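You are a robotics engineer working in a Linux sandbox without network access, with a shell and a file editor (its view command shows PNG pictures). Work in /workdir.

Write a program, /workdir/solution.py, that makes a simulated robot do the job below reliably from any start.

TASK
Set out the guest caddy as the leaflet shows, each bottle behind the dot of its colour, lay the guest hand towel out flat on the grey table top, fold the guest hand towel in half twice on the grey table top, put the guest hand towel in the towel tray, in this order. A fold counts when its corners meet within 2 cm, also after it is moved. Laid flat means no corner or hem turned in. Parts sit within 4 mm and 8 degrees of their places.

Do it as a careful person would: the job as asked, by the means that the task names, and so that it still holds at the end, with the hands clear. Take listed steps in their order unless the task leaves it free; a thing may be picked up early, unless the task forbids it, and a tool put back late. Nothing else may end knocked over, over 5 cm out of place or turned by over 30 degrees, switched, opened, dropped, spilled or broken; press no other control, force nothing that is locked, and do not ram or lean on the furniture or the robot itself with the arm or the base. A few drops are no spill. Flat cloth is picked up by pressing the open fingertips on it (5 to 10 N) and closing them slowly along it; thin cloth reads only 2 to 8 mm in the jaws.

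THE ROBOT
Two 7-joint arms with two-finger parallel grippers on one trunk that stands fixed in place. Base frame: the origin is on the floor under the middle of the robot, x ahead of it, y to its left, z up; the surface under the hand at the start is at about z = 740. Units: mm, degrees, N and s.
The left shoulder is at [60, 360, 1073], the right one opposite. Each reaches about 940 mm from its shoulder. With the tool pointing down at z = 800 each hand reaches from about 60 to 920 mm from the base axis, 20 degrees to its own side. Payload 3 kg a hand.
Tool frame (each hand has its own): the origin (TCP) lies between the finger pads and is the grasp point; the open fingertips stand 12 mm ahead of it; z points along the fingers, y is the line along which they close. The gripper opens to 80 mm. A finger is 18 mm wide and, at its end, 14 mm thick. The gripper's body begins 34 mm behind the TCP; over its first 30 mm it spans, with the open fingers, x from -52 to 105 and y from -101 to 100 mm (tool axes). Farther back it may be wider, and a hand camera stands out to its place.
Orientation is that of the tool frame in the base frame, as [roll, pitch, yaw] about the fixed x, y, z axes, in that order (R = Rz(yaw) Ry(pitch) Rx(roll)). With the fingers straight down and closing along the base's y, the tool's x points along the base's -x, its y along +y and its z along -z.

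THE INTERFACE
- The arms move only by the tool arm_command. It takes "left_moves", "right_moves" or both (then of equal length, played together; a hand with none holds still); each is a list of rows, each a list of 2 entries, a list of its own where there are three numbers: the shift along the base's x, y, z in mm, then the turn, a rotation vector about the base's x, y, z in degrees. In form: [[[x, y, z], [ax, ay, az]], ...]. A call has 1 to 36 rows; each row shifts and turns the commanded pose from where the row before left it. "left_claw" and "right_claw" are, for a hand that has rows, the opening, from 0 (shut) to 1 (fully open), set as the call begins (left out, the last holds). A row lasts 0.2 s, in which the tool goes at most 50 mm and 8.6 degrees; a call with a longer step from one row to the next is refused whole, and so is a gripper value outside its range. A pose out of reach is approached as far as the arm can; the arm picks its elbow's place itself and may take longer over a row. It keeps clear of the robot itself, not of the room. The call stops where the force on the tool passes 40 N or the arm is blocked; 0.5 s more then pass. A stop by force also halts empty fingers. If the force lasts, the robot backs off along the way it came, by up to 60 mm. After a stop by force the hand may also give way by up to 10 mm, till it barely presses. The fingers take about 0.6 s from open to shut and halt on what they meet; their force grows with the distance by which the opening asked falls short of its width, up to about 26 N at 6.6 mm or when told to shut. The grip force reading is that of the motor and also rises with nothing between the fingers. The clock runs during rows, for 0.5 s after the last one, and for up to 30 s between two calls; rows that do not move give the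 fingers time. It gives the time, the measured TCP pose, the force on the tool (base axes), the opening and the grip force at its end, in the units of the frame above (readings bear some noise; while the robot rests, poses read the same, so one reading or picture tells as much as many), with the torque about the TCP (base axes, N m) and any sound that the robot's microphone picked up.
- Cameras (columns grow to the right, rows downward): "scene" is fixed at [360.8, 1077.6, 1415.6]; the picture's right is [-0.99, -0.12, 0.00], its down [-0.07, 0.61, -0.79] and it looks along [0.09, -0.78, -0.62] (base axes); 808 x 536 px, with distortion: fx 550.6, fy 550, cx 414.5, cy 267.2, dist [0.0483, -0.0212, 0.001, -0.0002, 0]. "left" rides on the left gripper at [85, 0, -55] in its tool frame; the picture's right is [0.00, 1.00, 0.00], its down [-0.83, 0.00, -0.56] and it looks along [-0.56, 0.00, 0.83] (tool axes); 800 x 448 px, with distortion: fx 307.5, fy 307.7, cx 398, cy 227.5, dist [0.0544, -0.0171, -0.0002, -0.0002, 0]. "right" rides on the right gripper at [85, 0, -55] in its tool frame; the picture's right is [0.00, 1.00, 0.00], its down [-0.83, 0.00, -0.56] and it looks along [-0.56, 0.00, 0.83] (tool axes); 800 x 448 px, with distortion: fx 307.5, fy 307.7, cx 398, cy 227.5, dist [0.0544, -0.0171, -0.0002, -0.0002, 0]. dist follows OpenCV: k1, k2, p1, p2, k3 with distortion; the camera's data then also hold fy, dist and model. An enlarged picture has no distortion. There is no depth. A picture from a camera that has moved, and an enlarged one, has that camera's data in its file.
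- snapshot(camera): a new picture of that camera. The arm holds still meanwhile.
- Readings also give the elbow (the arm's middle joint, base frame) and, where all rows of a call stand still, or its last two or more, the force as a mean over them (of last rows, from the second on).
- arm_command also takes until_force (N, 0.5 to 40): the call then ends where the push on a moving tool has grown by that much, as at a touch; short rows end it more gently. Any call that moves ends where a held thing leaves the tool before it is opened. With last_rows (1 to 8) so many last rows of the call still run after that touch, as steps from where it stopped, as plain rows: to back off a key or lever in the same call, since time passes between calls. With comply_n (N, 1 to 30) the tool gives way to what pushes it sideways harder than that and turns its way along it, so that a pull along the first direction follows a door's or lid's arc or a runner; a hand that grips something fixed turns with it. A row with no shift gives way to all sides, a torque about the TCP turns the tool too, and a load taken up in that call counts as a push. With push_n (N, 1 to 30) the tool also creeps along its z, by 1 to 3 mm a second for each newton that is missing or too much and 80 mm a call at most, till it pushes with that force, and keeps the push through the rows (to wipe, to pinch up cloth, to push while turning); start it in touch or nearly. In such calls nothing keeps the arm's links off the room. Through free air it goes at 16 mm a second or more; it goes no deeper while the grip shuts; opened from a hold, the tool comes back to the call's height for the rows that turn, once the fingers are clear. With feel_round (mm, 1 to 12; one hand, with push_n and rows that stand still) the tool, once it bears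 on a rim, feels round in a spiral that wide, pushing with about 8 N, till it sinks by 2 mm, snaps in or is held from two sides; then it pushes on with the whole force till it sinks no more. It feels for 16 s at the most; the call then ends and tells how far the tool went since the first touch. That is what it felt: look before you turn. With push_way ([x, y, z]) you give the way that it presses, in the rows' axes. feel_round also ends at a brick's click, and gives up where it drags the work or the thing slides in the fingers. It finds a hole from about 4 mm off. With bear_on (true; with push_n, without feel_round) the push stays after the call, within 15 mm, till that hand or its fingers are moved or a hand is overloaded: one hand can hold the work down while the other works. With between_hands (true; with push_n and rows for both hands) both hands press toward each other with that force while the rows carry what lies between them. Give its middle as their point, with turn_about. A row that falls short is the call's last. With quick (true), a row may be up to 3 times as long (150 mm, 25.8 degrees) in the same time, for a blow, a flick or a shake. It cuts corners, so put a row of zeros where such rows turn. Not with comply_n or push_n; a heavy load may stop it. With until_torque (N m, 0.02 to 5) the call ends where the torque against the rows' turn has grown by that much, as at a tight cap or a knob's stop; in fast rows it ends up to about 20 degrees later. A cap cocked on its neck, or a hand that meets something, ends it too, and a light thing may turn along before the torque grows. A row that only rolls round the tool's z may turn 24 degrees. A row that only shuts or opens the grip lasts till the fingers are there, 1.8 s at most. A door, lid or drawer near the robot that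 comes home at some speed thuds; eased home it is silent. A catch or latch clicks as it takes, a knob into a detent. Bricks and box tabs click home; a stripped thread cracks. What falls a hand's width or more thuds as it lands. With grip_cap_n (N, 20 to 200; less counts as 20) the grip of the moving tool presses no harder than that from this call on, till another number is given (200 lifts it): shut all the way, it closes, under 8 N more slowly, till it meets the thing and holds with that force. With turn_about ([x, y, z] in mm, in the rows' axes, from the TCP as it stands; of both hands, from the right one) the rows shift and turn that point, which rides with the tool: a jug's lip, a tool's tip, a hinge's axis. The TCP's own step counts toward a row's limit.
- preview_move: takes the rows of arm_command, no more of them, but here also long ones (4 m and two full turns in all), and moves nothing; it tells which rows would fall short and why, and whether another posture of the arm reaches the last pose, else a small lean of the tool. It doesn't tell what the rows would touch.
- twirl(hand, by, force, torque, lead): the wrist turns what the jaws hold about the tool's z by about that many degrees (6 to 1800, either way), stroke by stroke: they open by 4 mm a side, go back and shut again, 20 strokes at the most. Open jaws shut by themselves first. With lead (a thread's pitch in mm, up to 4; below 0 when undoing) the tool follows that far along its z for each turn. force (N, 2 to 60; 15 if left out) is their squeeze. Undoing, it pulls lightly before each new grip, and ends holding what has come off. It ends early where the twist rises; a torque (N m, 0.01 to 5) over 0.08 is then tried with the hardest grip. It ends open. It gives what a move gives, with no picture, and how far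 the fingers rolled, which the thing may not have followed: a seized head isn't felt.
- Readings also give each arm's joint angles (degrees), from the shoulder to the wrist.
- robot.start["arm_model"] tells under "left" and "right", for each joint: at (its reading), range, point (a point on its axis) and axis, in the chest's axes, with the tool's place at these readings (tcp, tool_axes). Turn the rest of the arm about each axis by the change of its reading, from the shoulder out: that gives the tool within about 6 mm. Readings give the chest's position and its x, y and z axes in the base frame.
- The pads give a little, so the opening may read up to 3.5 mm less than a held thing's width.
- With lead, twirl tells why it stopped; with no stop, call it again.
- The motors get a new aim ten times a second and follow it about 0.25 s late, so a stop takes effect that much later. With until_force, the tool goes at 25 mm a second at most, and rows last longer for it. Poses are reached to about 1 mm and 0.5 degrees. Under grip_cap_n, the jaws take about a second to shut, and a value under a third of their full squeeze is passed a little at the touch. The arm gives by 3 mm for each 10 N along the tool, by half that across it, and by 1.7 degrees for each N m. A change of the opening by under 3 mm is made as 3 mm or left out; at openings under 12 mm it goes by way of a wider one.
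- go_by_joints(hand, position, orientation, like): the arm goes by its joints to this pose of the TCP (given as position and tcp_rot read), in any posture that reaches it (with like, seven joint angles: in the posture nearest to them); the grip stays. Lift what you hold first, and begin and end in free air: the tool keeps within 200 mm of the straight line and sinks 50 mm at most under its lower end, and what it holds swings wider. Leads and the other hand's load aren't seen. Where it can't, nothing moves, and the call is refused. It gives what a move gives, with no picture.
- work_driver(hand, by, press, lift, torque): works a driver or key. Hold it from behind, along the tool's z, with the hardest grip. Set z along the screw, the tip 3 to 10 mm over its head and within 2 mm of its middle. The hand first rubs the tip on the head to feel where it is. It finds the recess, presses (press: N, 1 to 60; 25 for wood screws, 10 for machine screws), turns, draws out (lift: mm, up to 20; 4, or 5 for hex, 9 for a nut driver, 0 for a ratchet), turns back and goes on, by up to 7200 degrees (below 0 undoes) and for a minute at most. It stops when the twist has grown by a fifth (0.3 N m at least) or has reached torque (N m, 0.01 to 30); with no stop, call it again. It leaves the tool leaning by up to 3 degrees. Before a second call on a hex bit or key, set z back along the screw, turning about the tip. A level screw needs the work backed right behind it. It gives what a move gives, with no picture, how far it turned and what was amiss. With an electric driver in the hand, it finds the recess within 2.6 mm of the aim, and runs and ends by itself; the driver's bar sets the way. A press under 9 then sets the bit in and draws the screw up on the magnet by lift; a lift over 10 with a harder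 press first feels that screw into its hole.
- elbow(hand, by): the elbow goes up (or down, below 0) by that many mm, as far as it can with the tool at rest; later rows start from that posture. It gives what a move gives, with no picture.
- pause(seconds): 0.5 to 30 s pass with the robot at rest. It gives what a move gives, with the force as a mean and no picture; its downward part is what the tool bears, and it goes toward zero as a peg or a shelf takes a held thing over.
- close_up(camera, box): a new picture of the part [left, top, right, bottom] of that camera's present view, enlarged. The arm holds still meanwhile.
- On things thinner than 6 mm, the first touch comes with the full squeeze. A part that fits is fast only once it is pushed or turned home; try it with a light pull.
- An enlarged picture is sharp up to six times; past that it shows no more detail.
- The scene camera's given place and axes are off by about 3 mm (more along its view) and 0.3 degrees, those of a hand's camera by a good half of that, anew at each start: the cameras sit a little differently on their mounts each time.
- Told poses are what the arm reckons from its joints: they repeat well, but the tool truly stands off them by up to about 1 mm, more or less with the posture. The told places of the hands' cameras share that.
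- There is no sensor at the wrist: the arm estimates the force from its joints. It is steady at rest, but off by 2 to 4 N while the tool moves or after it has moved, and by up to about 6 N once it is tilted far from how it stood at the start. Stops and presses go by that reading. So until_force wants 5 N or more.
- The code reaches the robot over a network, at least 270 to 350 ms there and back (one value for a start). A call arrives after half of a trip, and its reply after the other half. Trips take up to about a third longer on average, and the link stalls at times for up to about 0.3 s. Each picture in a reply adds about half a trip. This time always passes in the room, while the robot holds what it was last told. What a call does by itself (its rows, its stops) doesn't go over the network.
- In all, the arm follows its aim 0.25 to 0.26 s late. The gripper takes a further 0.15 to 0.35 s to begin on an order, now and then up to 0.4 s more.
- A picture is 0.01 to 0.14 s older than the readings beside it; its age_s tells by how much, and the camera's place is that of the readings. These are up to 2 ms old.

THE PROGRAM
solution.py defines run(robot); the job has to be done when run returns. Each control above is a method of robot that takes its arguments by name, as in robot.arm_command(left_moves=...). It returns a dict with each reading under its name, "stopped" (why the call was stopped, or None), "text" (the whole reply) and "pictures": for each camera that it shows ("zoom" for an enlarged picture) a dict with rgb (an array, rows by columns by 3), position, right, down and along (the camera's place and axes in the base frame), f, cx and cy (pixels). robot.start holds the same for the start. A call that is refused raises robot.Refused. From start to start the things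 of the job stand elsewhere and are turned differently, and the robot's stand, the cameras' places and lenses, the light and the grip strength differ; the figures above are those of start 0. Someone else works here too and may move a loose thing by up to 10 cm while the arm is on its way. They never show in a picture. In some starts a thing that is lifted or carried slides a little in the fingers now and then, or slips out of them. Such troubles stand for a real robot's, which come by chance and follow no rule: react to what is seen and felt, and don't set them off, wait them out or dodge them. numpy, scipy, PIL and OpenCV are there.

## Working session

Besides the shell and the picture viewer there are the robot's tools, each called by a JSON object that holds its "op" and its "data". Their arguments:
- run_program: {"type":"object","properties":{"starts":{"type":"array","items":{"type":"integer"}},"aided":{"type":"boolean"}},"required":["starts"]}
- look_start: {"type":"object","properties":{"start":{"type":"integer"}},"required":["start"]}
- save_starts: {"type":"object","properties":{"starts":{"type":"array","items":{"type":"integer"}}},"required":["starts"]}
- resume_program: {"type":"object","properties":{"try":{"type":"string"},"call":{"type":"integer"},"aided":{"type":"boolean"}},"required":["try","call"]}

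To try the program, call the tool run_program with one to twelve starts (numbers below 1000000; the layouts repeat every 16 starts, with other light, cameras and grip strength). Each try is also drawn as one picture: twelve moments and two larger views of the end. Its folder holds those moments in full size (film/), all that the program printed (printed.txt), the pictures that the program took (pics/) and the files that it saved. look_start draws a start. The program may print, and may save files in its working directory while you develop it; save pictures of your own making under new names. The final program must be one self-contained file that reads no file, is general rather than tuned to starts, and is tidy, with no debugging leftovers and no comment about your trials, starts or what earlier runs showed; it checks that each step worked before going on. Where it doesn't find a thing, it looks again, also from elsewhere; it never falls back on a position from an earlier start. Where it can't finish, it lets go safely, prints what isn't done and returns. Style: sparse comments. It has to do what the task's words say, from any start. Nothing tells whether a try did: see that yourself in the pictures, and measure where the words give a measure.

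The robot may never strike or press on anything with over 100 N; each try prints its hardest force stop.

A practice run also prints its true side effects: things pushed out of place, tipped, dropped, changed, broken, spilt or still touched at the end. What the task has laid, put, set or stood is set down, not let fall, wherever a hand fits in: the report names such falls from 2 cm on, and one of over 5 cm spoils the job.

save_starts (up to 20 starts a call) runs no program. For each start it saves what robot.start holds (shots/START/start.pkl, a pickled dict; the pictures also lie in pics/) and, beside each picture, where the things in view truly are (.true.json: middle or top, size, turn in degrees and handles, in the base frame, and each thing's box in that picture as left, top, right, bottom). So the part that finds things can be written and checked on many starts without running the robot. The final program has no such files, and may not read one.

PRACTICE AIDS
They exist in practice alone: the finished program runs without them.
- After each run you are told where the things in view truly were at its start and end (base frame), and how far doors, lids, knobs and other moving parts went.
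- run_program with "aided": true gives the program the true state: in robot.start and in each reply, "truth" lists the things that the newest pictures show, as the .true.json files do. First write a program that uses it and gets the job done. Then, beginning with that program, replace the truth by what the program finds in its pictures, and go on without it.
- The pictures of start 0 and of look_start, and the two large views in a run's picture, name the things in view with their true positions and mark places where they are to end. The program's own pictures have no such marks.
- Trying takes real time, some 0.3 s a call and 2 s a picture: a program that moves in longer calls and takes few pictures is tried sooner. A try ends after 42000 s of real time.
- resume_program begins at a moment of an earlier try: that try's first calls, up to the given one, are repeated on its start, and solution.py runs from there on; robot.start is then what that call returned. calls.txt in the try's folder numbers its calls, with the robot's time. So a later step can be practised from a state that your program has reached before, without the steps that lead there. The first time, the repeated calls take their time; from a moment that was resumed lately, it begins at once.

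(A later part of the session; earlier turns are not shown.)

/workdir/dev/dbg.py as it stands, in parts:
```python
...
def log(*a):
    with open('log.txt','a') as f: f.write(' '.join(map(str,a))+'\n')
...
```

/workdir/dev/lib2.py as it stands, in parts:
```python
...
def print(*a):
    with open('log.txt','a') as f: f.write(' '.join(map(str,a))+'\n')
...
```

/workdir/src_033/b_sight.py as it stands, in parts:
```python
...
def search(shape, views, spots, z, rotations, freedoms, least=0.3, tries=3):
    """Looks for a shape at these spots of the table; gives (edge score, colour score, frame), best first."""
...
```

{"op": "run_program", "data": {"starts": [160,177,162,163,166,167,153,170,171,172,174,175], "aided": true}}

```text
start 160: the program ran to its end; ended at 210 s after 82 calls; force stops 0; side effects: none; picture: runs/039_start160/film.png
truly, at the start (base frame, mm): guest shampoo bottle middle [392.0, -57.0, 786.0], turned -105.0 degrees; guest conditioner bottle middle [401.0, -124.0, 786.0], turned -81.0 degrees; guest lotion bottle middle [530.0, 3.0, 786.0], turned 49.0 degrees; guest beaker middle [419.0, -332.0, 783.0], turned 76.0 degrees; guest soap dish middle [416.0, -207.0, 748.0], turned -90.0 degrees; guest soap middle [389.0, 14.0, 751.0], turned -128.0 degrees; guest toothbrush middle [327.0, -206.0, 761.0], turned -6.0 degrees; guest hand towel middle [465.0, 258.0, 761.0], its own corners [[486.0, 194.0, 743.0], [562.0, 259.0, 743.0], [553.0, 345.0, 743.0], [307.0, 329.0, 744.0]], 29% lying open; grey table top top [638.0, 200.0, 740.0], turned -90.0 degrees; towel tray top [496.0, 592.0, 746.0], turned -86.0 degrees; guest caddy middle [592.0, -160.0, 757.0], turned -90.0 degrees; toothbrush rest middle [330.0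, -182.0, 749.0], turned -96.0 degrees; caddy leaflet middle [829.0, -127.0, 873.0], turned -99.0 degrees; towel tray middle [496.0, 592.0, 757.0], turned -86.0 degrees
truly, at the end (base frame, mm): guest shampoo bottle middle [392.0, -57.0, 786.0], turned -105.0 degrees; guest conditioner bottle middle [401.0, -124.0, 786.0], turned -81.0 degrees; guest lotion bottle middle [530.0, 3.0, 786.0], turned 49.0 degrees; guest beaker middle [419.0, -332.0, 783.0], turned 76.0 degrees; guest soap dish middle [416.0, -207.0, 748.0], turned -90.0 degrees; guest soap middle [389.0, 14.0, 751.0], turned -128.0 degrees; guest toothbrush middle [327.0, -206.0, 761.0], turned -6.0 degrees; guest hand towel middle [529.0, 285.0, 747.0], its own corners [[599.0, 157.0, 749.0], [611.0, 443.0, 748.0], [614.0, 429.0, 745.0], [629.0, 133.0, 751.0]], 50% lying open; grey table top top [638.0, 200.0, 740.0], turned -90.0 degrees; towel tray top [496.0, 592.0, 746.0], turned -86.0 degrees

start 177: the program ran to its end; ended at 266 s after 115 calls; force stops 0; side effects: none; picture: runs/039_start177/film.png
truly, at the start (base frame, mm): guest shampoo bottle middle [536.0, -304.0, 786.0], turned -77.0 degrees; guest conditioner bottle middle [527.0, -399.0, 786.0], turned -119.0 degrees; guest lotion bottle middle [709.0, -120.0, 786.0], turned 60.0 degrees; guest beaker middle [669.0, -528.0, 783.0], turned -93.0 degrees; guest soap dish middle [504.0, -160.0, 748.0], turned -106.0 degrees; guest soap middle [586.0, -470.0, 751.0], turned -98.0 degrees; guest toothbrush middle [471.0, -354.0, 761.0], turned 4.0 degrees; guest hand towel middle [665.0, 56.0, 762.0], its own corners [[708.0, -6.0, 743.0], [769.0, 61.0, 743.0], [714.0, 187.0, 743.0], [489.0, 79.0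, 751.0]], 32% lying open; grey table top top [738.0, 0.0, 740.0], turned -90.0 degrees; towel tray top [702.0, 367.0, 746.0], turned -100.0 degrees; toothbrush rest middle [470.0, -330.0, 749.0], turned -86.0 degrees; towel tray middle [702.0, 367.0, 757.0], turned -100.0 degrees; guest caddy middle [692.0, -360.0, 757.0], turned -90.0 degrees
truly, at the end (base frame, mm): guest shampoo bottle middle [536.0, -304.0, 786.0], turned -77.0 degrees; guest conditioner bottle middle [527.0, -399.0, 786.0], turned -119.0 degrees; guest lotion bottle middle [709.0, -120.0, 786.0], turned 60.0 degrees; guest beaker middle [669.0, -528.0, 783.0], turned -93.0 degrees; guest soap dish middle [504.0, -160.0, 748.0], turned -106.0 degrees; guest soap middle [586.0, -470.0, 751.0], turned -98.0 degrees; guest toothbrush middle [471.0, -354.0, 761.0], turned 4.0 degrees; guest hand towel middle [512.0, 87.0, 752.0], its own corners [[593.0, 132.0, 765.0], [621.0, 144.0, 743.0], [619.0, 154.0, 752.0], [630.0, 136.0, 757.0]], 27% lying open; grey table top top [738.0, 0.0, 740.0], turned -90.0 degrees; towel tray top [702.0, 367.0, 746.0], turned -100.0 degrees; towel tray middle [702.0, 367.0, 757.0], turned -100.0 degrees

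start 162: the program ran to its end; ended at 296 s after 127 calls; force stops 0; side effects: none; picture: runs/039_start162/film.png
truly, at the start (base frame, mm): guest shampoo bottle middle [456.0, -272.0, 786.0], turned -75.0 degrees; guest conditioner bottle middle [504.0, -356.0, 786.0], turned -73.0 degrees; guest lotion bottle middle [627.0, -190.0, 786.0], turned 150.0 degrees; guest beaker middle [405.0, -535.0, 783.0], turned -145.0 degrees; guest soap dish middle [499.0, -126.0, 748.0], turned 168.0 degrees; guest soap middle [523.0, -475.0, 751.0], turned 98.0 degrees; guest toothbrush middle [399.0, -397.0, 761.0], turned 2.0 degrees; guest hand towel middle [534.0, -11.0, 763.0], its own corners [[572.0, -74.0, 743.0], [634.0, 3.0, 743.0], [595.0, 107.0, 743.0], [361.0, 25.0, 748.0]], 31% lying open; grey table top top [688.0, 0.0, 740.0], turned -90.0 degrees; towel tray top [577.0, 376.0, 746.0], turned -85.0 degrees; toothbrush rest middle [400.0, -373.0, 749.0], turned -88.0 degrees; towel tray middle [577.0, 376.0, 757.0], turned -85.0 degrees; guest caddy middle [642.0, -360.0, 757.0], turned -90.0 degrees
truly, at the end (base frame, mm): guest shampoo bottle middle [456.0, -272.0, 786.0], turned -75.0 degrees; guest conditioner bottle middle [504.0, -356.0, 786.0], turned -73.0 degrees; guest lotion bottle middle [627.0, -190.0, 786.0], turned 150.0 degrees; guest beaker middle [405.0, -535.0, 783.0], turned -145.0 degrees; guest soap dish middle [499.0, -126.0, 748.0], turned 168.0 degrees; guest soap middle [523.0, -475.0, 751.0], turned 98.0 degrees; guest toothbrush middle [399.0, -397.0, 761.0], turned 2.0 degrees; guest hand towel middle [470.0, 102.0, 752.0], its own corners [[575.0, 146.0, 761.0], [574.0, 163.0, 743.0], [578.0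, 166.0, 748.0], [573.0, 169.0, 760.0]], 26% lying open; grey table top top [688.0, 0.0, 740.0], turned -90.0 degrees; towel tray top [577.0, 376.0, 746.0], turned -85.0 degrees; towel tray middle [577.0, 376.0, 757.0], turned -85.0 degrees

start 163: the program ran to its end; ended at 245 s after 98 calls; force stops 0; side effects: none; picture: runs/039_start163/film.png
truly, at the start (base frame, mm): guest shampoo bottle middle [403.0, -168.0, 786.0], turned -92.0 degrees; guest conditioner bottle middle [491.0, -310.0, 786.0], turned -75.0 degrees; guest lotion bottle middle [489.0, -104.0, 786.0], turned 80.0 degrees; guest beaker middle [482.0, -374.0, 783.0], turned 179.0 degrees; guest soap dish middle [374.0, -439.0, 748.0], turned 0.0 degrees; guest soap middle [457.0, -239.0, 751.0], turned -39.0 degrees; guest toothbrush middle [331.0, -274.0, 761.0], turned -35.0 degrees; guest hand towel middle [467.0, 102.0, 761.0], its own corners [[466.0, 32.0, 743.0], [560.0, 66.0, 743.0], [583.0, 159.0, 743.0], [339.0, 221.0, 748.0]], 30% lying open; grey table top top [638.0, 100.0, 740.0], turned -90.0 degrees; towel tray top [488.0, 505.0, 746.0], turned -81.0 degrees; caddy leaflet middle [802.0, -173.0, 873.0], turned -92.0 degrees; guest caddy middle [592.0, -260.0, 757.0], turned -90.0 degrees; toothbrush rest middle [345.0, -255.0, 749.0], turned -125.0 degrees
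truly, at the end (base frame, mm): guest shampoo bottle middle [403.0, -168.0, 786.0], turned -92.0 degrees; guest conditioner bottle middle [491.0, -310.0, 786.0], turned -75.0 degrees; guest lotion bottle middle [489.0, -104.0, 786.0], turned 80.0 degrees; guest beaker middle [482.0, -374.0, 783.0], turned 179.0 degrees; guest soap dish middle [374.0, -439.0, 748.0], turned 0.0 degrees; guest soap middle [457.0, -239.0, 751.0], turned -39.0 degrees; guest toothbrush middle [331.0, -274.0, 761.0], turned -35.0 degrees; guest hand towel middle [483.0, 208.0, 758.0], its own corners [[544.0, 270.0, 743.0], [457.0, 179.0, 743.0], [592.0, 287.0, 745.0], [581.0, 285.0, 743.0]], 28% lying open; grey table top top [638.0, 100.0, 740.0], turned -90.0 degrees; towel tray top [488.0, 505.0, 746.0], turned -81.0 degrees; towel tray middle [488.0, 505.0, 757.0], turned -81.0 degrees

start 166: the program ran to its end; ended at 138 s after 59 calls; force stops 0; side effects: none; picture: runs/039_start166/film.png
truly, at the start (base frame, mm): guest shampoo bottle middle [527.0, -347.0, 786.0], turned -116.0 degrees; guest conditioner bottle middle [572.0, -422.0, 786.0], turned -62.0 degrees; guest lotion bottle middle [544.0, -259.0, 786.0], turned -116.0 degrees; guest beaker middle [485.0, -512.0, 783.0], turned -132.0 degrees; guest soap dish middle [505.0, -194.0, 748.0], turned -174.0 degrees; guest soap middle [613.0, -581.0, 751.0], turned -149.0 degrees; guest toothbrush middle [460.0, -369.0, 761.0], turned 8.0 degrees; guest hand towel middle [559.0, 25.0, 762.0], its own corners [[569.0, -43.0, 743.0], [658.0, 7.0, 743.0], [660.0, 98.0, 743.0], [413.0, 118.0, 752.0]], 30% lying open; grey table top top [738.0, 0.0, 740.0], turned -90.0 degrees; towel tray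 top [644.0, 352.0, 746.0], turned -68.0 degrees; toothbrush rest middle [458.0, -345.0, 749.0], turned -82.0 degrees; guest caddy middle [692.0, -360.0, 757.0], turned -90.0 degrees; towel tray middle [644.0, 352.0, 757.0], turned -68.0 degrees; caddy leaflet middle [907.0, -366.0, 873.0], turned -98.0 degrees
truly, at the end (base frame, mm): guest shampoo bottle middle [527.0, -347.0, 786.0], turned -116.0 degrees; guest conditioner bottle middle [572.0, -422.0, 786.0], turned -62.0 degrees; guest lotion bottle middle [544.0, -259.0, 786.0], turned -116.0 degrees; guest beaker middle [485.0, -512.0, 783.0], turned -132.0 degrees; guest soap dish middle [505.0, -194.0, 748.0], turned -174.0 degrees; guest soap middle [613.0, -581.0, 751.0], turned -149.0 degrees; guest toothbrush middle [460.0, -369.0, 761.0], turned 8.0 degrees; guest hand towel middle [523.0, 54.0, 747.0], its own corners [[624.0, 192.0, 743.0], [617.0, -103.0, 743.0], [634.0, -71.0, 746.0], [593.0, 212.0, 769.0]], 52% lying open; grey table top top [738.0, 0.0, 740.0], turned -90.0 degrees; towel tray top [644.0, 356.0, 746.0], turned -69.0 degrees

start 167: the program ran to its end; ended at 270 s after 115 calls; force stops 0; side effects: none; picture: runs/039_start167/film.png
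truly, at the start (base frame, mm): guest shampoo bottle middle [517.0, -238.0, 786.0], turned -74.0 degrees; guest conditioner bottle middle [457.0, -206.0, 786.0], turned -107.0 degrees; guest lotion bottle middle [632.0, -84.0, 786.0], turned -81.0 degrees; guest beaker middle [518.0, -423.0, 783.0], turned -135.0 degrees; guest soap dish middle [443.0, -84.0, 748.0], turned -19.0 degrees; guest soap middle [459.0, -317.0, 751.0], turned -97.0 degrees; guest toothbrush middle [390.0, -254.0, 761.0], turned 3.0 degrees; guest hand towel middle [560.0, 168.0, 761.0], its own corners [[583.0, 101.0, 743.0], [658.0, 165.0, 743.0], [643.0, 267.0, 743.0], [400.0, 240.0, 750.0]], 31% lying open; grey table top top [688.0, 100.0, 740.0], turned -90.0 degrees; towel tray top [634.0, 421.0, 746.0], turned -79.0 degrees; guest caddy middle [642.0, -260.0, 757.0], turned -90.0 degrees; toothbrush rest middle [390.0, -230.0, 749.0], turned -87.0 degrees; caddy leaflet middle [878.0, -207.0, 873.0], turned -90.0 degrees; towel tray middle [634.0, 421.0, 757.0], turned -79.0 degrees
truly, at the end (base frame, mm): guest shampoo bottle middle [517.0, -238.0, 786.0], turned -74.0 degrees; guest conditioner bottle middle [457.0, -206.0, 786.0], turned -107.0 degrees; guest lotion bottle middle [632.0, -84.0, 786.0], turned -81.0 degrees; guest beaker middle [518.0, -423.0, 783.0], turned -135.0 degrees; guest soap dish middle [443.0, -84.0, 748.0], turned -19.0 degrees; guest soap middle [459.0, -317.0, 751.0], turned -97.0 degrees; guest toothbrush middle [390.0, -254.0, 761.0], turned 3.0 degrees; guest hand towel middle [454.0, 156.0, 753.0], its own corners [[551.0, 212.0, 775.0], [530.0, 235.0, 743.0], [534.0, 233.0, 748.0], [537.0, 232.0, 757.0]], 26% lying open; grey table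 top top [688.0, 100.0, 740.0], turned -90.0 degrees; towel tray top [634.0, 421.0, 746.0], turned -79.0 degrees; towel tray middle [634.0, 421.0, 757.0], turned -79.0 degrees

start 153: the program ran to its end; ended at 290 s after 116 calls; force stops 0; side effects: none; picture: runs/039_start153/film.png
truly, at the start (base frame, mm): guest shampoo bottle middle [537.0, -326.0, 786.0], turned -88.0 degrees; guest conditioner bottle middle [518.0, -406.0, 786.0], turned -104.0 degrees; guest lotion bottle middle [649.0, -196.0, 786.0], turned -76.0 degrees; guest beaker middle [404.0, -519.0, 783.0], turned -141.0 degrees; guest soap dish middle [461.0, -320.0, 748.0], turned -79.0 degrees; guest soap middle [451.0, -432.0, 751.0], turned -84.0 degrees; guest toothbrush middle [380.0, -381.0, 761.0], turned -10.0 degrees; guest hand towel middle [541.0, -5.0, 762.0], its own corners [[577.0, -67.0, 743.0], [646.0, 13.0, 743.0], [619.0, 90.0, 743.0], [368.0, 38.0, 750.0]], 31% lying open; grey table top top [688.0, 0.0, 740.0], turned -90.0 degrees; towel tray top [629.0, 373.0, 746.0], turned -69.0 degrees; guest caddy middle [642.0, -360.0, 757.0], turned -90.0 degrees; toothbrush rest middle [385.0, -357.0, 749.0], turned -100.0 degrees; caddy leaflet middle [885.0, -298.0, 873.0], turned -94.0 degrees; towel tray middle [629.0, 373.0, 757.0], turned -69.0 degrees
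truly, at the end (base frame, mm): guest shampoo bottle middle [537.0, -326.0, 786.0], turned -88.0 degrees; guest conditioner bottle middle [518.0, -406.0, 786.0], turned -104.0 degrees; guest lotion bottle middle [649.0, -196.0, 786.0], turned -76.0 degrees; guest beaker middle [404.0, -519.0, 783.0], turned -141.0 degrees; guest soap dish middle [461.0, -320.0, 748.0], turned -79.0 degrees; guest soap middle [451.0, -432.0, 751.0], turned -84.0 degrees; guest toothbrush middle [380.0, -381.0, 761.0], turned -10.0 degrees; guest hand towel middle [460.0, 68.0, 752.0], its own corners [[515.0, 127.0, 765.0], [562.0, 127.0, 743.0], [562.0, 134.0, 749.0], [569.0, 131.0, 753.0]], 26% lying open; grey table top top [688.0, 0.0, 740.0], turned -90.0 degrees; towel tray top [629.0, 373.0, 746.0], turned -69.0 degrees; towel tray middle [629.0, 373.0, 757.0], turned -69.0 degrees

start 170: the program ran to its end; ended at 275 s after 112 calls; force stops 0; side effects: none; picture: runs/039_start170/film.png
truly, at the start (base frame, mm): guest shampoo bottle middle [524.0, -312.0, 786.0], turned -56.0 degrees; guest conditioner bottle middle [574.0, -410.0, 786.0], turned -112.0 degrees; guest lotion bottle middle [462.0, -221.0, 786.0], turned 67.0 degrees; guest beaker middle [473.0, -513.0, 783.0], turned -128.0 degrees; guest soap dish middle [558.0, -151.0, 748.0], turned 177.0 degrees; guest soap middle [648.0, -562.0, 751.0], turned -40.0 degrees; guest toothbrush middle [443.0, -365.0, 761.0], turned -14.0 degrees; guest hand towel middle [576.0, -14.0, 762.0], its own corners [[592.0, -81.0, 743.0], [677.0, -26.0, 743.0], [666.0, 76.0, 743.0], [423.0, 66.0, 747.0]], 29% lying open; grey table top top [738.0, 0.0, 740.0], turned -90.0 degrees; towel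 tray top [710.0, 374.0, 746.0], turned -68.0 degrees; toothbrush rest middle [450.0, -343.0, 749.0], turned -104.0 degrees; towel tray middle [710.0, 374.0, 757.0], turned -68.0 degrees; guest caddy middle [692.0, -360.0, 757.0], turned -90.0 degrees
truly, at the end (base frame, mm): guest shampoo bottle middle [524.0, -312.0, 786.0], turned -56.0 degrees; guest conditioner bottle middle [574.0, -410.0, 786.0], turned -112.0 degrees; guest lotion bottle middle [462.0, -221.0, 786.0], turned 67.0 degrees; guest beaker middle [473.0, -513.0, 783.0], turned -128.0 degrees; guest soap dish middle [558.0, -151.0, 748.0], turned 177.0 degrees; guest soap middle [648.0, -562.0, 751.0], turned -40.0 degrees; guest toothbrush middle [443.0, -365.0, 761.0], turned -14.0 degrees; guest hand towel middle [536.0, 94.0, 752.0], its own corners [[650.0, 118.0, 755.0], [638.0, 155.0, 745.0], [615.0, 176.0, 745.0], [655.0, 137.0, 743.0]], 28% lying open; grey table top top [738.0, 0.0, 740.0], turned -90.0 degrees; towel tray top [710.0, 374.0, 746.0], turned -68.0 degrees; towel tray middle [710.0, 374.0, 757.0], turned -68.0 degrees

start 171: the program ran to its end; ended at 303 s after 128 calls; force stops 0; side effects: none; picture: runs/039_start171/film.png
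truly, at the start (base frame, mm): guest shampoo bottle middle [463.0, -386.0, 786.0], turned -68.0 degrees; guest conditioner bottle middle [537.0, -498.0, 786.0], turned 90.0 degrees; guest lotion bottle middle [633.0, -244.0, 786.0], turned -102.0 degrees; guest beaker middle [435.0, -598.0, 783.0], turned -54.0 degrees; guest soap dish middle [478.0, -240.0, 748.0], turned -113.0 degrees; guest soap middle [613.0, -631.0, 751.0], turned 162.0 degrees; guest toothbrush middle [398.0, -417.0, 761.0], turned -5.0 degrees; guest hand towel middle [600.0, -21.0, 762.0], its own corners [[631.0, -82.0, 743.0], [697.0, -12.0, 743.0], [682.0, 71.0, 743.0], [441.0, 39.0, 752.0]], 29% lying open; grey table top top [688.0, -50.0, 740.0], turned -90.0 degrees; towel tray top [575.0, 299.0, 746.0], turned -113.0 degrees; guest caddy middle [642.0, -410.0, 757.0], turned -90.0 degrees; toothbrush rest middle [401.0, -393.0, 749.0], turned -95.0 degrees; caddy leaflet middle [870.0, -447.0, 873.0], turned -94.0 degrees; towel tray middle [575.0, 299.0, 757.0], turned -113.0 degrees
truly, at the end (base frame, mm): guest shampoo bottle middle [463.0, -386.0, 786.0], turned -68.0 degrees; guest conditioner bottle middle [537.0, -498.0, 786.0], turned 90.0 degrees; guest lotion bottle middle [633.0, -244.0, 786.0], turned -102.0 degrees; guest beaker middle [435.0, -598.0, 783.0], turned -54.0 degrees; guest soap dish middle [478.0, -240.0, 748.0], turned -113.0 degrees; guest soap middle [613.0, -631.0, 751.0], turned 162.0 degrees; guest toothbrush middle [398.0, -417.0, 761.0], turned -5.0 degrees; guest hand towel middle [477.0, 14.0, 752.0], its own corners [[556.0, 86.0, 765.0], [562.0, 64.0, 743.0], [571.0, 87.0, 743.0], [574.0, 95.0, 748.0]], 27% lying open; grey table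 top top [688.0, -50.0, 740.0], turned -90.0 degrees; towel tray top [575.0, 299.0, 746.0], turned -113.0 degrees; towel tray middle [575.0, 299.0, 757.0], turned -113.0 degrees

start 172: the program ran to its end; ended at 284 s after 118 calls; force stops 0; side effects: none; picture: runs/039_start172/film.png
truly, at the start (base frame, mm): guest shampoo bottle middle [420.0, -263.0, 786.0], turned 42.0 degrees; guest conditioner bottle middle [478.0, -254.0, 786.0], turned -104.0 degrees; guest lotion bottle middle [578.0, -95.0, 786.0], turned -59.0 degrees; guest beaker middle [452.0, -367.0, 783.0], turned 167.0 degrees; guest soap dish middle [427.0, -493.0, 748.0], turned 138.0 degrees; guest soap middle [363.0, -28.0, 751.0], turned 154.0 degrees; guest toothbrush middle [329.0, -253.0, 761.0], turned -23.0 degrees; guest hand towel middle [524.0, 149.0, 762.0], its own corners [[556.0, 87.0, 743.0], [619.0, 161.0, 743.0], [591.0, 258.0, 743.0], [350.0, 191.0, 750.0]], 31% lying open; grey table top top [638.0, 100.0, 740.0], turned -90.0 degrees; towel tray top [583.0, 475.0, 746.0], turned -76.0 degrees; guest caddy middle [592.0, -260.0, 757.0], turned -90.0 degrees; caddy leaflet middle [795.0, -218.0, 873.0], turned -83.0 degrees; toothbrush rest middle [339.0, -232.0, 749.0], turned -113.0 degrees; towel tray middle [583.0, 475.0, 757.0], turned -76.0 degrees
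truly, at the end (base frame, mm): guest shampoo bottle middle [420.0, -263.0, 786.0], turned 42.0 degrees; guest conditioner bottle middle [478.0, -254.0, 786.0], turned -104.0 degrees; guest lotion bottle middle [578.0, -95.0, 786.0], turned -59.0 degrees; guest beaker middle [452.0, -367.0, 783.0], turned 167.0 degrees; guest soap dish middle [427.0, -493.0, 748.0], turned 138.0 degrees; guest soap middle [363.0, -28.0, 751.0], turned 154.0 degrees; guest toothbrush middle [329.0, -253.0, 761.0], turned -23.0 degrees; guest hand towel middle [504.0, 202.0, 752.0], its own corners [[598.0, 250.0, 769.0], [612.0, 259.0, 743.0], [602.0, 276.0, 748.0], [615.0, 266.0, 754.0]], 27% lying open; grey table top top [638.0, 100.0, 740.0], turned -90.0 degrees; towel tray top [583.0, 475.0, 746.0], turned -76.0 degrees; towel tray middle [583.0, 475.0, 757.0], turned -76.0 degrees

start 174: the program ran to its end; ended at 174 s after 85 calls; force stops 0; side effects: none; picture: runs/039_start174/film.png
truly, at the start (base frame, mm): guest shampoo bottle middle [348.0, -99.0, 786.0], turned -17.0 degrees; guest conditioner bottle middle [383.0, -300.0, 786.0], turned -146.0 degrees; guest lotion bottle middle [438.0, -33.0, 786.0], turned 175.0 degrees; guest beaker middle [306.0, -399.0, 783.0], turned -75.0 degrees; guest soap dish middle [352.0, -14.0, 748.0], turned -147.0 degrees; guest soap middle [342.0, -167.0, 751.0], turned 94.0 degrees; guest toothbrush middle [287.0, -214.0, 761.0], turned 0.0 degrees; guest hand towel middle [445.0, 213.0, 761.0], its own corners [[448.0, 146.0, 743.0], [541.0, 188.0, 743.0], [555.0, 268.0, 743.0], [309.0, 320.0, 748.0]], 30% lying open; grey table top top [588.0, 150.0, 740.0], turned -90.0 degrees; towel tray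 top [449.0, 557.0, 746.0], turned -61.0 degrees; caddy leaflet middle [765.0, -162.0, 873.0], turned -89.0 degrees; guest caddy middle [542.0, -210.0, 757.0], turned -90.0 degrees; towel tray middle [449.0, 557.0, 757.0], turned -61.0 degrees; toothbrush rest middle [288.0, -190.0, 749.0], turned -90.0 degrees
truly, at the end (base frame, mm): guest shampoo bottle middle [348.0, -99.0, 786.0], turned -17.0 degrees; guest conditioner bottle middle [383.0, -300.0, 786.0], turned -146.0 degrees; guest lotion bottle middle [438.0, -33.0, 786.0], turned 175.0 degrees; guest beaker middle [306.0, -399.0, 783.0], turned -75.0 degrees; guest soap dish middle [352.0, -14.0, 748.0], turned -147.0 degrees; guest soap middle [342.0, -167.0, 751.0], turned 94.0 degrees; guest toothbrush middle [287.0, -214.0, 761.0], turned 0.0 degrees; guest hand towel middle [555.0, 232.0, 746.0], its own corners [[655.0, 375.0, 743.0], [650.0, 82.0, 743.0], [659.0, 92.0, 747.0], [650.0, 385.0, 750.0]], 52% lying open; grey table top top [588.0, 150.0, 740.0], turned -90.0 degrees; towel tray top [449.0, 557.0, 746.0], turned -61.0 degrees

start 175: the program ran to its end; ended at 116 s after 41 calls; force stops 0; side effects: none; picture: runs/039_start175/film.png
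truly, at the start (base frame, mm): guest shampoo bottle middle [452.0, -221.0, 786.0], turned -100.0 degrees; guest conditioner bottle middle [542.0, -414.0, 786.0], turned 167.0 degrees; guest lotion bottle middle [504.0, -252.0, 786.0], turned -80.0 degrees; guest beaker middle [585.0, -556.0, 783.0], turned -105.0 degrees; guest soap dish middle [419.0, -100.0, 748.0], turned -96.0 degrees; guest soap middle [491.0, -342.0, 751.0], turned 104.0 degrees; guest toothbrush middle [386.0, -341.0, 761.0], turned -22.0 degrees; guest hand towel middle [552.0, 33.0, 762.0], its own corners [[577.0, -32.0, 743.0], [651.0, 31.0, 743.0], [640.0, 127.0, 743.0], [397.0, 107.0, 745.0]], 28% lying open; grey table top top [688.0, 50.0, 740.0], turned -90.0 degrees; towel tray top [603.0, 386.0, 746.0], turned -61.0 degrees; guest caddy middle [642.0, -310.0, 757.0], turned -90.0 degrees; caddy leaflet middle [860.0, -284.0, 873.0], turned -100.0 degrees; towel tray middle [603.0, 386.0, 757.0], turned -61.0 degrees; toothbrush rest middle [396.0, -319.0, 749.0], turned -112.0 degrees
truly, at the end (base frame, mm): guest shampoo bottle middle [452.0, -221.0, 786.0], turned -100.0 degrees; guest conditioner bottle middle [542.0, -414.0, 786.0], turned 167.0 degrees; guest lotion bottle middle [504.0, -252.0, 786.0], turned -80.0 degrees; guest beaker middle [585.0, -556.0, 783.0], turned -105.0 degrees; guest soap middle [491.0, -342.0, 751.0], turned 104.0 degrees; guest toothbrush middle [386.0, -341.0, 761.0], turned -22.0 degrees; guest hand towel middle [560.0, -25.0, 744.0], its own corners [[766.0, -172.0, 743.0], [763.0, 122.0, 743.0], [351.0, 119.0, 743.0], [362.0, -165.0, 743.0]], 98% lying open; grey table top top [688.0, 50.0, 740.0], turned -90.0 degrees; toothbrush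 rest middle [396.0, -319.0, 749.0], turned -112.0 degrees; guest caddy middle [642.0, -310.0, 757.0], turned -90.0 degrees; towel tray middle [603.0, 386.0, 757.0], turned -61.0 degrees
```

```bash
cd /workdir; for d in runs/039_start*; do echo "== $d"; grep -E "ERR|L2/2|L4/4|roll|seen|lost|no stroke|CRASH|STOP|SHORT|put_down" $d/log.txt | cut -c1-170; done
```

```text
== runs/039_start153
  STOP 21 58.8 stopped in row 13 (left hand): the force on the tool changed by as much as was asked; the commanded pose now lies on the row's line, as far along as the to
51 129.6 ERR1 1 [0, 12, 9] [6, 17, 19] 0
64 152.7 pinch -> True  L2/2 d56 gap[6.9, 10.6] [([8.0, 2.0], 3), ([10.7, 4.9], 4)] pitch[6, 24] at[[545, -86], [369, -88]] 
   seen [[2, 2], [-3, 1]]
   roll 45 far left True 79 held [[0, 12, 12], [-5, -31, 103], [-8, -56, 78]] 68
77 184.0 ERR2 [[0, 12, 9], [-1, 13, 17], [-7, -3, 29]] 17
88 214.5 pinch -> True  L4/4 d66 gap[17.3] [([18.6, 6.5], 15)] pitch[0] at[[522, 138]] 
97 239.4 ERR3 {'skew': 20, 'dist': 55} [[4, 6, 8], [6, 6, 22], [-29, 4, 29]] 35
107 263.1 pinch -> True  L4/4 d66 gap[18.1] [([15.6, 2.2], 7)] pitch[0] at[[532, 75]] 
116 289.0 ERR3 {'skew': -20, 'dist': 55} [[0, 7, 9], [7, 4, 13], [-47, 0, 25]] 54
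== runs/039_start160
  STOP 27 72.5 stopped in row 11 (right hand): the force on the tool changed by as much as was asked; the commanded pose now lies on the row's line, as far along as the t
  STOP 45 126.5 stopped in row 10 (right hand): the force on the tool changed by as much as was asked; the commanded pose now lies on the row's line, as far along as the 
76 204.2 ERR1 1 [-3, 14, 3] [-30, 24, -2] 0
no stroke
no stroke
== runs/039_start162
  STOP 21 55.9 stopped in row 10 (left hand): the force on the tool changed by as much as was asked; the commanded pose now lies on the row's line, as far along as the to
52 132.8 ERR1 1 [-1, 17, 7] [12, 21, 14] 0
66 158.1 pinch -> True  L2/2 d56 gap[8.0, 5.3] [([8.5, 2.7], 6), ([10.0, 4.5], 2)] pitch[6, 24] at[[559, -39], [383, -36]] 
   seen [[-2, -2], [-7, -4]]
   roll 35 far left True 62 held [[-1, 16, 10], [5, -26, 86], [-4, -42, 63]] 58
77 185.0 ERR2 [[-1, 16, 5], [17, 12, 14], [8, 0, 30]] 21
86 202.7 pinch -> True  L4/4 d66 gap[17.1] [([15.6, 2.4], 7)] pitch[0] at[[550, 199]] 
93 220.2 ERR3 {'skew': -20, 'dist': 55} [[5, 9, 8], [8, 14, 17], [4, -5, 23]] 19
102 238.4 pinch -> True  L4/4 d66 gap[19.8] [([15.3, 2.3], 8)] pitch[0] at[[541, 155]] 
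110 257.1 ERR3 {'skew': 0, 'dist': 32} [[6, 7, 8], [8, 7, 18], [6, -17, 22]] 24
119 275.9 pinch -> True  L4/4 d66 gap[17.5] [([15.2, 2.1], 7)] pitch[0] at[[547, 108]] 
127 295.3 ERR3 {'skew': 20, 'dist': 55} [[4, 3, 8], [-1, 6, 20], [1, -17, 21]] 23
== runs/039_start163
  STOP 23 68.0 stopped in row 12 (left hand): the force on the tool changed by as much as was asked; the commanded pose now lies on the row's line, as far along as the to
56 145.8 ERR1 1 [-4, 11, 7] [19, 18, 0] 0
70 175.2 pinch -> True  L2/2 d56 gap[5.7, 6.9] [([8.2, 2.2], 4), ([10.4, 4.9], 8)] pitch[6, 24] at[[617, 79], [429, 61]] 
   seen [[6, -2], [-2, -1]]
   roll 45 far left True 81 held [[-4, 11, 10], [-3, -51, 82], [-158, -182, 3]] 247
82 209.0 ERR2 [[-4, 11, 11], [1, 14, 18], [-158, -182, 3]] 252
91 226.9 pinch -> True  L4/4 d66 gap[14.1] [([16.2, 4.1], 10)] pitch[0] at[[577, 296]] 
98 244.5 ERR3 {'skew': -20, 'dist': 55} [[37, 15, 3], [48, 17, 5], [-87, -91, 3]] 173
== runs/039_start166
  STOP 21 58.1 stopped in row 11 (left hand): the force on the tool changed by as much as was asked; the commanded pose now lies on the row's line, as far along as the to
53 131.6 ERR1 1 [-31, 20, 26] [17, 32, 3] 0
no stroke
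no stroke
== runs/039_start167
  STOP 24 65.7 stopped in row 10 (right hand): the force on the tool changed by as much as was asked; the commanded pose now lies on the row's line, as far along as the t
54 140.1 ERR1 1 [-38, 2, 28] [-25, 15, 33] 0
  SHORT 58 150.0 right hand out of reach, approached as far as the arm can row 30 (row 30: the arm would meet the other arm; short by 4.0 mm and 0.0 degrees)
71 170.6 pinch -> True  L2/2 d56 gap[7.9, 8.8] [([9.1, 3.5], 4), ([10.7, 4.9], 4)] pitch[12, 24] at[[536, 16], [361, 9]] 
   seen [[5, -1], [-4, 1]]
   roll 25 far left True 60 held [[0, 1, 9], [-29, -21, 94], [-5, -52, 61]] 53
  SHORT 77 180.7 left hand out of reach, approached as far as the arm can row 5 (row 5: joint 3, 7 at its end (1 is at the shoulder); short by 9.0 mm and 1.0 degrees)
82 198.1 ERR2 [[0, 2, 9], [-37, 5, 32], [-8, -31, 66]] 46
91 215.5 pinch -> True  L4/4 d66 gap[17.8] [([15.7, 2.4], 6)] pitch[0] at[[520, 258]] 
98 233.8 ERR3 {'skew': 0, 'dist': 32} [[0, -1, 9], [6, -4, 21], [9, -21, 42]] 23
107 251.3 pinch -> True  L4/4 d66 gap[16.9] [([15.7, 2.4], 7)] pitch[0] at[[534, 158]] 
115 269.3 ERR3 {'skew': -20, 'dist': 55} [[4, -2, 8], [7, -3, 17], [21, -23, 35]] 31
== runs/039_start170
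  STOP 21 57.0 stopped in row 12 (right hand): the force on the tool changed by as much as was asked; the commanded pose now lies on the row's line, as far along as the t
52 128.0 ERR1 1 [0, 12, 5] [3, 17, 19] 0
66 164.5 pinch -> True  L2/2 d56 gap[7.3, 13.6] [([7.8, 1.9], 2), ([11.0, 5.0], 5)] pitch[6, 24] at[[609, -65], [434, -67]] 
   seen [[3, 2], [-2, -1]]
   roll 55 far left True 98 held [[0, 11, 8], [-6, -42, 117], [-3, -67, 100]] 78
79 199.3 ERR2 [[0, 13, 7], [24, -19, 4], [21, -31, 26]] 49
88 218.8 pinch -> True  L4/4 d66 gap[18.9] [([19.2, 7.1], 18)] pitch[0] at[[592, 159]] 
96 238.0 ERR3 {'skew': 20, 'dist': 55} [[14, 21, 17], [17, 4, 6], [19, -10, 23]] 31
105 255.9 pinch -> True  L4/4 d66 gap[19.2] [([15.6, 2.3], 8)] pitch[0] at[[577, 69]] 
112 274.2 ERR3 {'skew': 0, 'dist': 76} [[-23, 21, 5], [17, -18, 3], [12, -37, 15]] 68
== runs/039_start171
  STOP 24 64.8 stopped in row 13 (left hand): the force on the tool changed by as much as was asked; the commanded pose now lies on the row's line, as far along as the to
54 135.2 ERR1 1 [-7, 18, 3] [21, 26, 12] 0
67 160.8 pinch -> True  L2/2 d56 gap[9.9, 2.9] [([7.5, 1.4], 3), ([10.2, 4.7], 3)] pitch[0, 24] at[[563, -135], [390, -140]] 
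  SHORT 74 183.8 right hand out of reach, approached as far as the arm can row 3 (row 3: joint 5, 6 at its end (1 is at the shoulder); short by 6.0 mm and 0.0 degrees)
  SHORT 77 186.7 right hand out of reach, approached as far as the arm can row 2 (row 2: joint 5, 6 at its end (1 is at the shoulder); short by 37.0 mm and 8.0 degrees)
  SHORT 80 189.6 right hand out of reach, approached as far as the arm can row 2 (row 2: joint 5, 6 at its end (1 is at the shoulder); short by 42.0 mm and 7.0 degrees)
  SHORT 83 192.6 right hand out of reach, approached as far as the arm can row 2 (row 2: joint 5, 6 at its end (1 is at the shoulder); short by 32.0 mm and 2.0 degrees)
99 227.8 pinch -> True  L2/2 d60 gap[5.9, 9.4] [([7.5, 1.2], 5), ([10.9, 4.8], 3)] pitch[0, 24] at[[579, -119], [398, -121]] 
   seen [[5, -5], [-2, 6]]
   roll 35 far left True 60 held [[-5, 19, 6], [-17, -10, 94], [-28, -63, 44]] 85
111 259.5 ERR2 [[-5, 20, 6], [3, 27, 10], [-27, 21, 27]] 34
121 283.5 pinch -> True  L4/4 d66 gap[17.5] [([17.3, 4.7], 9)] pitch[6] at[[546, 94]] 
128 302.5 ERR3 {'skew': -20, 'dist': 55} [[9, 23, 3], [12, 31, 8], [-6, 22, 25]] 33
== runs/039_start172
  STOP 24 68.1 stopped in row 13 (left hand): the force on the tool changed by as much as was asked; the commanded pose now lies on the row's line, as far along as the to
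55 146.0 ERR1 1 [0, 17, 7] [-4, 19, 11] 0
71 177.9 pinch -> True  L2/2 d56 gap[6.2, 5.2] [([9.7, 3.5], 4), ([10.9, 5.0], 7)] pitch[12, 24] at[[584, 54], [411, 70]] 
   seen [[-7, -1], [-9, -5]]
   roll 45 far left True 83 held [[0, 18, 10], [-11, -31, 104], [-21, -53, 83]] 74
84 209.9 ERR2 [[0, 18, 9], [15, 8, 11], [-5, -4, 28]] 23
93 227.1 pinch -> True  L4/4 d66 gap[16.0] [([16.0, 2.6], 8)] pitch[0] at[[586, 287]] 
101 245.5 ERR3 {'skew': -20, 'dist': 55} [[3, 9, 8], [10, 4, 16], [-10, -7, 28]] 23
110 263.9 pinch -> True  L4/4 d66 gap[18.0] [([15.7, 2.6], 9)] pitch[0] at[[578, 224]] 
118 283.8 ERR3 {'skew': 20, 'dist': 55} [[-10, 17, 8], [3, 7, 14], [-14, -9, 29]] 26
== runs/039_start174
  STOP 28 67.9 stopped in row 14 (left hand): the force on the tool changed by as much as was asked; the commanded pose now lies on the row's line, as far along as the to
60 148.2 ERR1 1 [-5, 10, 7] [9, 10, 4] 0
no stroke
no stroke
== runs/039_start175
  STOP 25 72.9 stopped in row 10 (right hand): the force on the tool changed by as much as was asked; the commanded pose now lies on the row's line, as far along as the t
  STOP 39 111.7 stopped in row 5 (right hand): the force on the tool changed by as much as was asked; the commanded pose now lies on the row's line, as far along as the t
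41 115.9 ERR1 0 [-410, -8, 0] [-412, 3, 0] inf
== runs/039_start177
  STOP 21 55.0 stopped in row 8 (right hand): the force on the tool changed by as much as was asked; the commanded pose now lies on the row's line, as far along as the to
54 129.6 ERR1 1 [-2, 15, 6] [9, 19, 10] 0
68 157.6 pinch -> True  L2/2 d56 gap[7.8, 12.1] [([8.1, 2.1], 2), ([10.4, 4.8], 2)] pitch[6, 24] at[[601, -44], [427, -45]] 
   seen [[3, 1], [-1, 0]]
   roll 55 far left True 99 held [[-2, 15, 9], [-3, -41, 122], [-5, -62, 101]] 77
82 192.7 ERR2 [[-2, 15, 9], [20, -7, 14], [11, -21, 26]] 38
91 210.9 pinch -> True  L4/4 d66 gap[17.6] [([15.5, 2.2], 4)] pitch[0] at[[598, 172]] 
98 229.1 ERR3 {'skew': 20, 'dist': 55} [[-14, 17, 9], [4, 1, 16], [-28, -6, 29]] 33
107 246.7 pinch -> True  L4/4 d66 gap[16.0] [([15.2, 2.1], 6)] pitch[0] at[[587, 144]] 
115 265.1 ERR3 {'skew': 0, 'dist': 32} [[-2, 10, 12], [9, -8, 17], [-28, -12, 25]] 37
```

```bash
cd /workdir; python - <<'E'
import re,glob,ast,numpy as np
rows=[]
for f in sorted(glob.glob('runs/0[23][0-9]_start*/log.txt')):
    prev=None;moved=False
    for l in open(f):
        m=re.search(r'(\[\[-?\d+, -?\d+, -?\d+\], \[-?\d+, -?\d+, -?\d+\], \[-?\d+, -?\d+, -?\d+\]\])',l)
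        if 'L4/4' in l: moved=l
        if 'L4/1' in l: prev=None
        if m and ('INSP' in l or 'ERR2' in l or 'ERR3' in l):
            S=np.array(ast.literal_eval(m.group(1)))
            if moved and prev is not None and np.abs(prev[:,:2]).max()<35: rows.append((f[5:17],prev,S,re.search(r'gap\[(.*?)\]',moved).group(1)))
            prev=S;moved=False
for n,a,b,g in rows: print(n,a.tolist(),'->',b.tolist(),g,'  d21',(b[0]-a[0])[:2],'d34',((b[1]-b[2])-(a[1]-a[2]))[:2],'d41',(b[2]-a[2])[:2])
E
```

```text
030_start112 [[-1, 11, 9], [8, 17, 14], [7, -1, 28]] -> [[-2, 7, 15], [15, 6, 16], [14, -14, 25]] 18.7   d21 [-1 -4] d34 [0 2] d41 [  7 -13]
030_start114 [[-2, 9, 7], [-3, 6, 13], [3, -10, 32]] -> [[2, 7, 14], [2, 14, 21], [2, -8, 26]] 16.2   d21 [ 4 -2] d34 [6 6] d41 [-1  2]
030_start115 [[-2, 8, 8], [1, 21, 13], [-1, 9, 28]] -> [[5, 4, 14], [10, 15, 20], [8, 0, 27]] 17.7   d21 [ 7 -4] d34 [0 3] d41 [ 9 -9]
030_start118 [[-4, 9, 8], [1, 23, 11], [-4, 8, 28]] -> [[3, 10, 15], [8, 18, 20], [4, 3, 27]] 18.2   d21 [7 1] d34 [-1  0] d41 [ 8 -5]
030_start119 [[-10, 6, 9], [0, 13, 22], [6, -1, 18]] -> [[3, 1, 14], [14, 4, 17], [19, -7, 22]] 19.5   d21 [13 -5] d34 [ 1 -3] d41 [13 -6]
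030_start121 [[3, 11, 8], [8, 25, 14], [8, 8, 30]] -> [[-4, 9, 13], [10, 18, 15], [9, 0, 26]] 20.0   d21 [-7 -2] d34 [1 1] d41 [ 1 -8]
030_start122 [[2, 11, 7], [6, 12, 14], [8, -2, 21]] -> [[-3, 10, 13], [13, 7, 19], [11, -13, 25]] 17.7   d21 [-5 -1] d34 [4 6] d41 [  3 -11]
030_start124 [[-2, 13, 9], [3, 21, 13], [-3, 6, 34]] -> [[-5, 12, 13], [-2, 18, 18], [-2, 1, 29]] 18.1   d21 [-3 -1] d34 [-6  2] d41 [ 1 -5]
031_start128 [[-2, 13, 6], [-9, 27, 13], [-4, 12, 28]] -> [[-2, 9, 12], [-6, 24, 18], [-8, 12, 29]] 17.1   d21 [ 0 -4] d34 [ 7 -3] d41 [-4  0]
031_start131 [[-7, 4, 7], [-12, 9, 11], [10, 7, 19]] -> [[4, 3, 15], [-2, 10, 19], [16, -13, 21]] 18.0   d21 [11 -1] d34 [ 4 21] d41 [  6 -20]
034_start146 [[3, 2, 8], [-4, 18, 24], [6, 3, 20]] -> [[6, -6, 15], [-3, 14, 27], [9, -9, 22]] 16.8   d21 [ 3 -8] d34 [-2  8] d41 [  3 -12]
034_start155 [[1, 5, 8], [-8, 9, 15], [10, -11, 16]] -> [[3, 1, 15], [-8, 9, 21], [11, -19, 19]] 15.8   d21 [ 2 -4] d34 [-1  8] d41 [ 1 -8]
037_start145 [[9, -3, 8], [19, 12, 14], [4, -17, 36]] -> [[6, 4, 14], [6, 18, 19], [3, -17, 38]] 16.4   d21 [-3  7] d34 [-12   6] d41 [-1  0]
037_start146 [[25, -6, 3], [21, 11, 12], [11, -25, 32]] -> [[35, -8, 9], [29, 4, 16], [12, -30, 36]] 17.0   d21 [10 -2] d34 [ 7 -2] d41 [ 1 -5]
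038_start150 [[-8, 20, 7], [-24, 23, 9], [-13, 21, 18]] -> [[5, 14, 16], [-2, 21, 17], [9, 10, 24]] 15.5   d21 [13 -6] d34 [0 9] d41 [ 22 -11]
038_start151 [[29, 21, 3], [29, 9, 10], [-1, 8, 19]] -> [[27, 23, 9], [33, 9, 15], [1, 8, 29]] 20.0   d21 [-2  2] d34 [2 0] d41 [2 0]
038_start154 [[-14, 21, 4], [-25, 15, 11], [-19, 18, 23]] -> [[-6, 16, 9], [-9, 10, 17], [1, 7, 21]] 17.0   d21 [ 8 -5] d34 [-4  6] d41 [ 20 -11]
039_start153 [[0, 12, 9], [-1, 13, 17], [-7, -3, 29]] -> [[4, 6, 8], [6, 6, 22], [-29, 4, 29]] 17.3   d21 [ 4 -6] d34 [ 29 -14] d41 [-22   7]
039_start153 [[4, 6, 8], [6, 6, 22], [-29, 4, 29]] -> [[0, 7, 9], [7, 4, 13], [-47, 0, 25]] 18.1   d21 [-4  1] d34 [19  2] d41 [-18  -4]
039_start162 [[-1, 16, 5], [17, 12, 14], [8, 0, 30]] -> [[5, 9, 8], [8, 14, 17], [4, -5, 23]] 17.1   d21 [ 6 -7] d34 [-5  7] d41 [-4 -5]
039_start162 [[5, 9, 8], [8, 14, 17], [4, -5, 23]] -> [[6, 7, 8], [8, 7, 18], [6, -17, 22]] 19.8   d21 [ 1 -2] d34 [-2  5] d41 [  2 -12]
039_start162 [[6, 7, 8], [8, 7, 18], [6, -17, 22]] -> [[4, 3, 8], [-1, 6, 20], [1, -17, 21]] 17.5   d21 [-2 -4] d34 [-4 -1] d41 [-5  0]
039_start167 [[0, -1, 9], [6, -4, 21], [9, -21, 42]] -> [[4, -2, 8], [7, -3, 17], [21, -23, 35]] 16.9   d21 [ 4 -1] d34 [-11   3] d41 [12 -2]
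039_start170 [[0, 13, 7], [24, -19, 4], [21, -31, 26]] -> [[14, 21, 17], [17, 4, 6], [19, -10, 23]] 18.9   d21 [14  8] d34 [-5  2] d41 [-2 21]
039_start170 [[14, 21, 17], [17, 4, 6], [19, -10, 23]] -> [[-23, 21, 5], [17, -18, 3], [12, -37, 15]] 19.2   d21 [-37   0] d34 [7 5] d41 [ -7 -27]
039_start171 [[-5, 20, 6], [3, 27, 10], [-27, 21, 27]] -> [[9, 23, 3], [12, 31, 8], [-6, 22, 25]] 17.5   d21 [14  3] d34 [-12   3] d41 [21  1]
039_start172 [[0, 18, 9], [15, 8, 11], [-5, -4, 28]] -> [[3, 9, 8], [10, 4, 16], [-10, -7, 28]] 16.0   d21 [ 3 -9] d34 [ 0 -1] d41 [-5 -3]
039_start172 [[3, 9, 8], [10, 4, 16], [-10, -7, 28]] -> [[-10, 17, 8], [3, 7, 14], [-14, -9, 29]] 18.0   d21 [-13   8] d34 [-3  5] d41 [-4 -2]
039_start177 [[-2, 15, 9], [20, -7, 14], [11, -21, 26]] -> [[-14, 17, 9], [4, 1, 16], [-28, -6, 29]] 17.6   d21 [-12   2] d34 [23 -7] d41 [-39  15]
039_start177 [[-14, 17, 9], [4, 1, 16], [-28, -6, 29]] -> [[-2, 10, 12], [9, -8, 17], [-28, -12, 25]] 16.0   d21 [12 -7] d34 [ 5 -3] d41 [ 0 -6]
```

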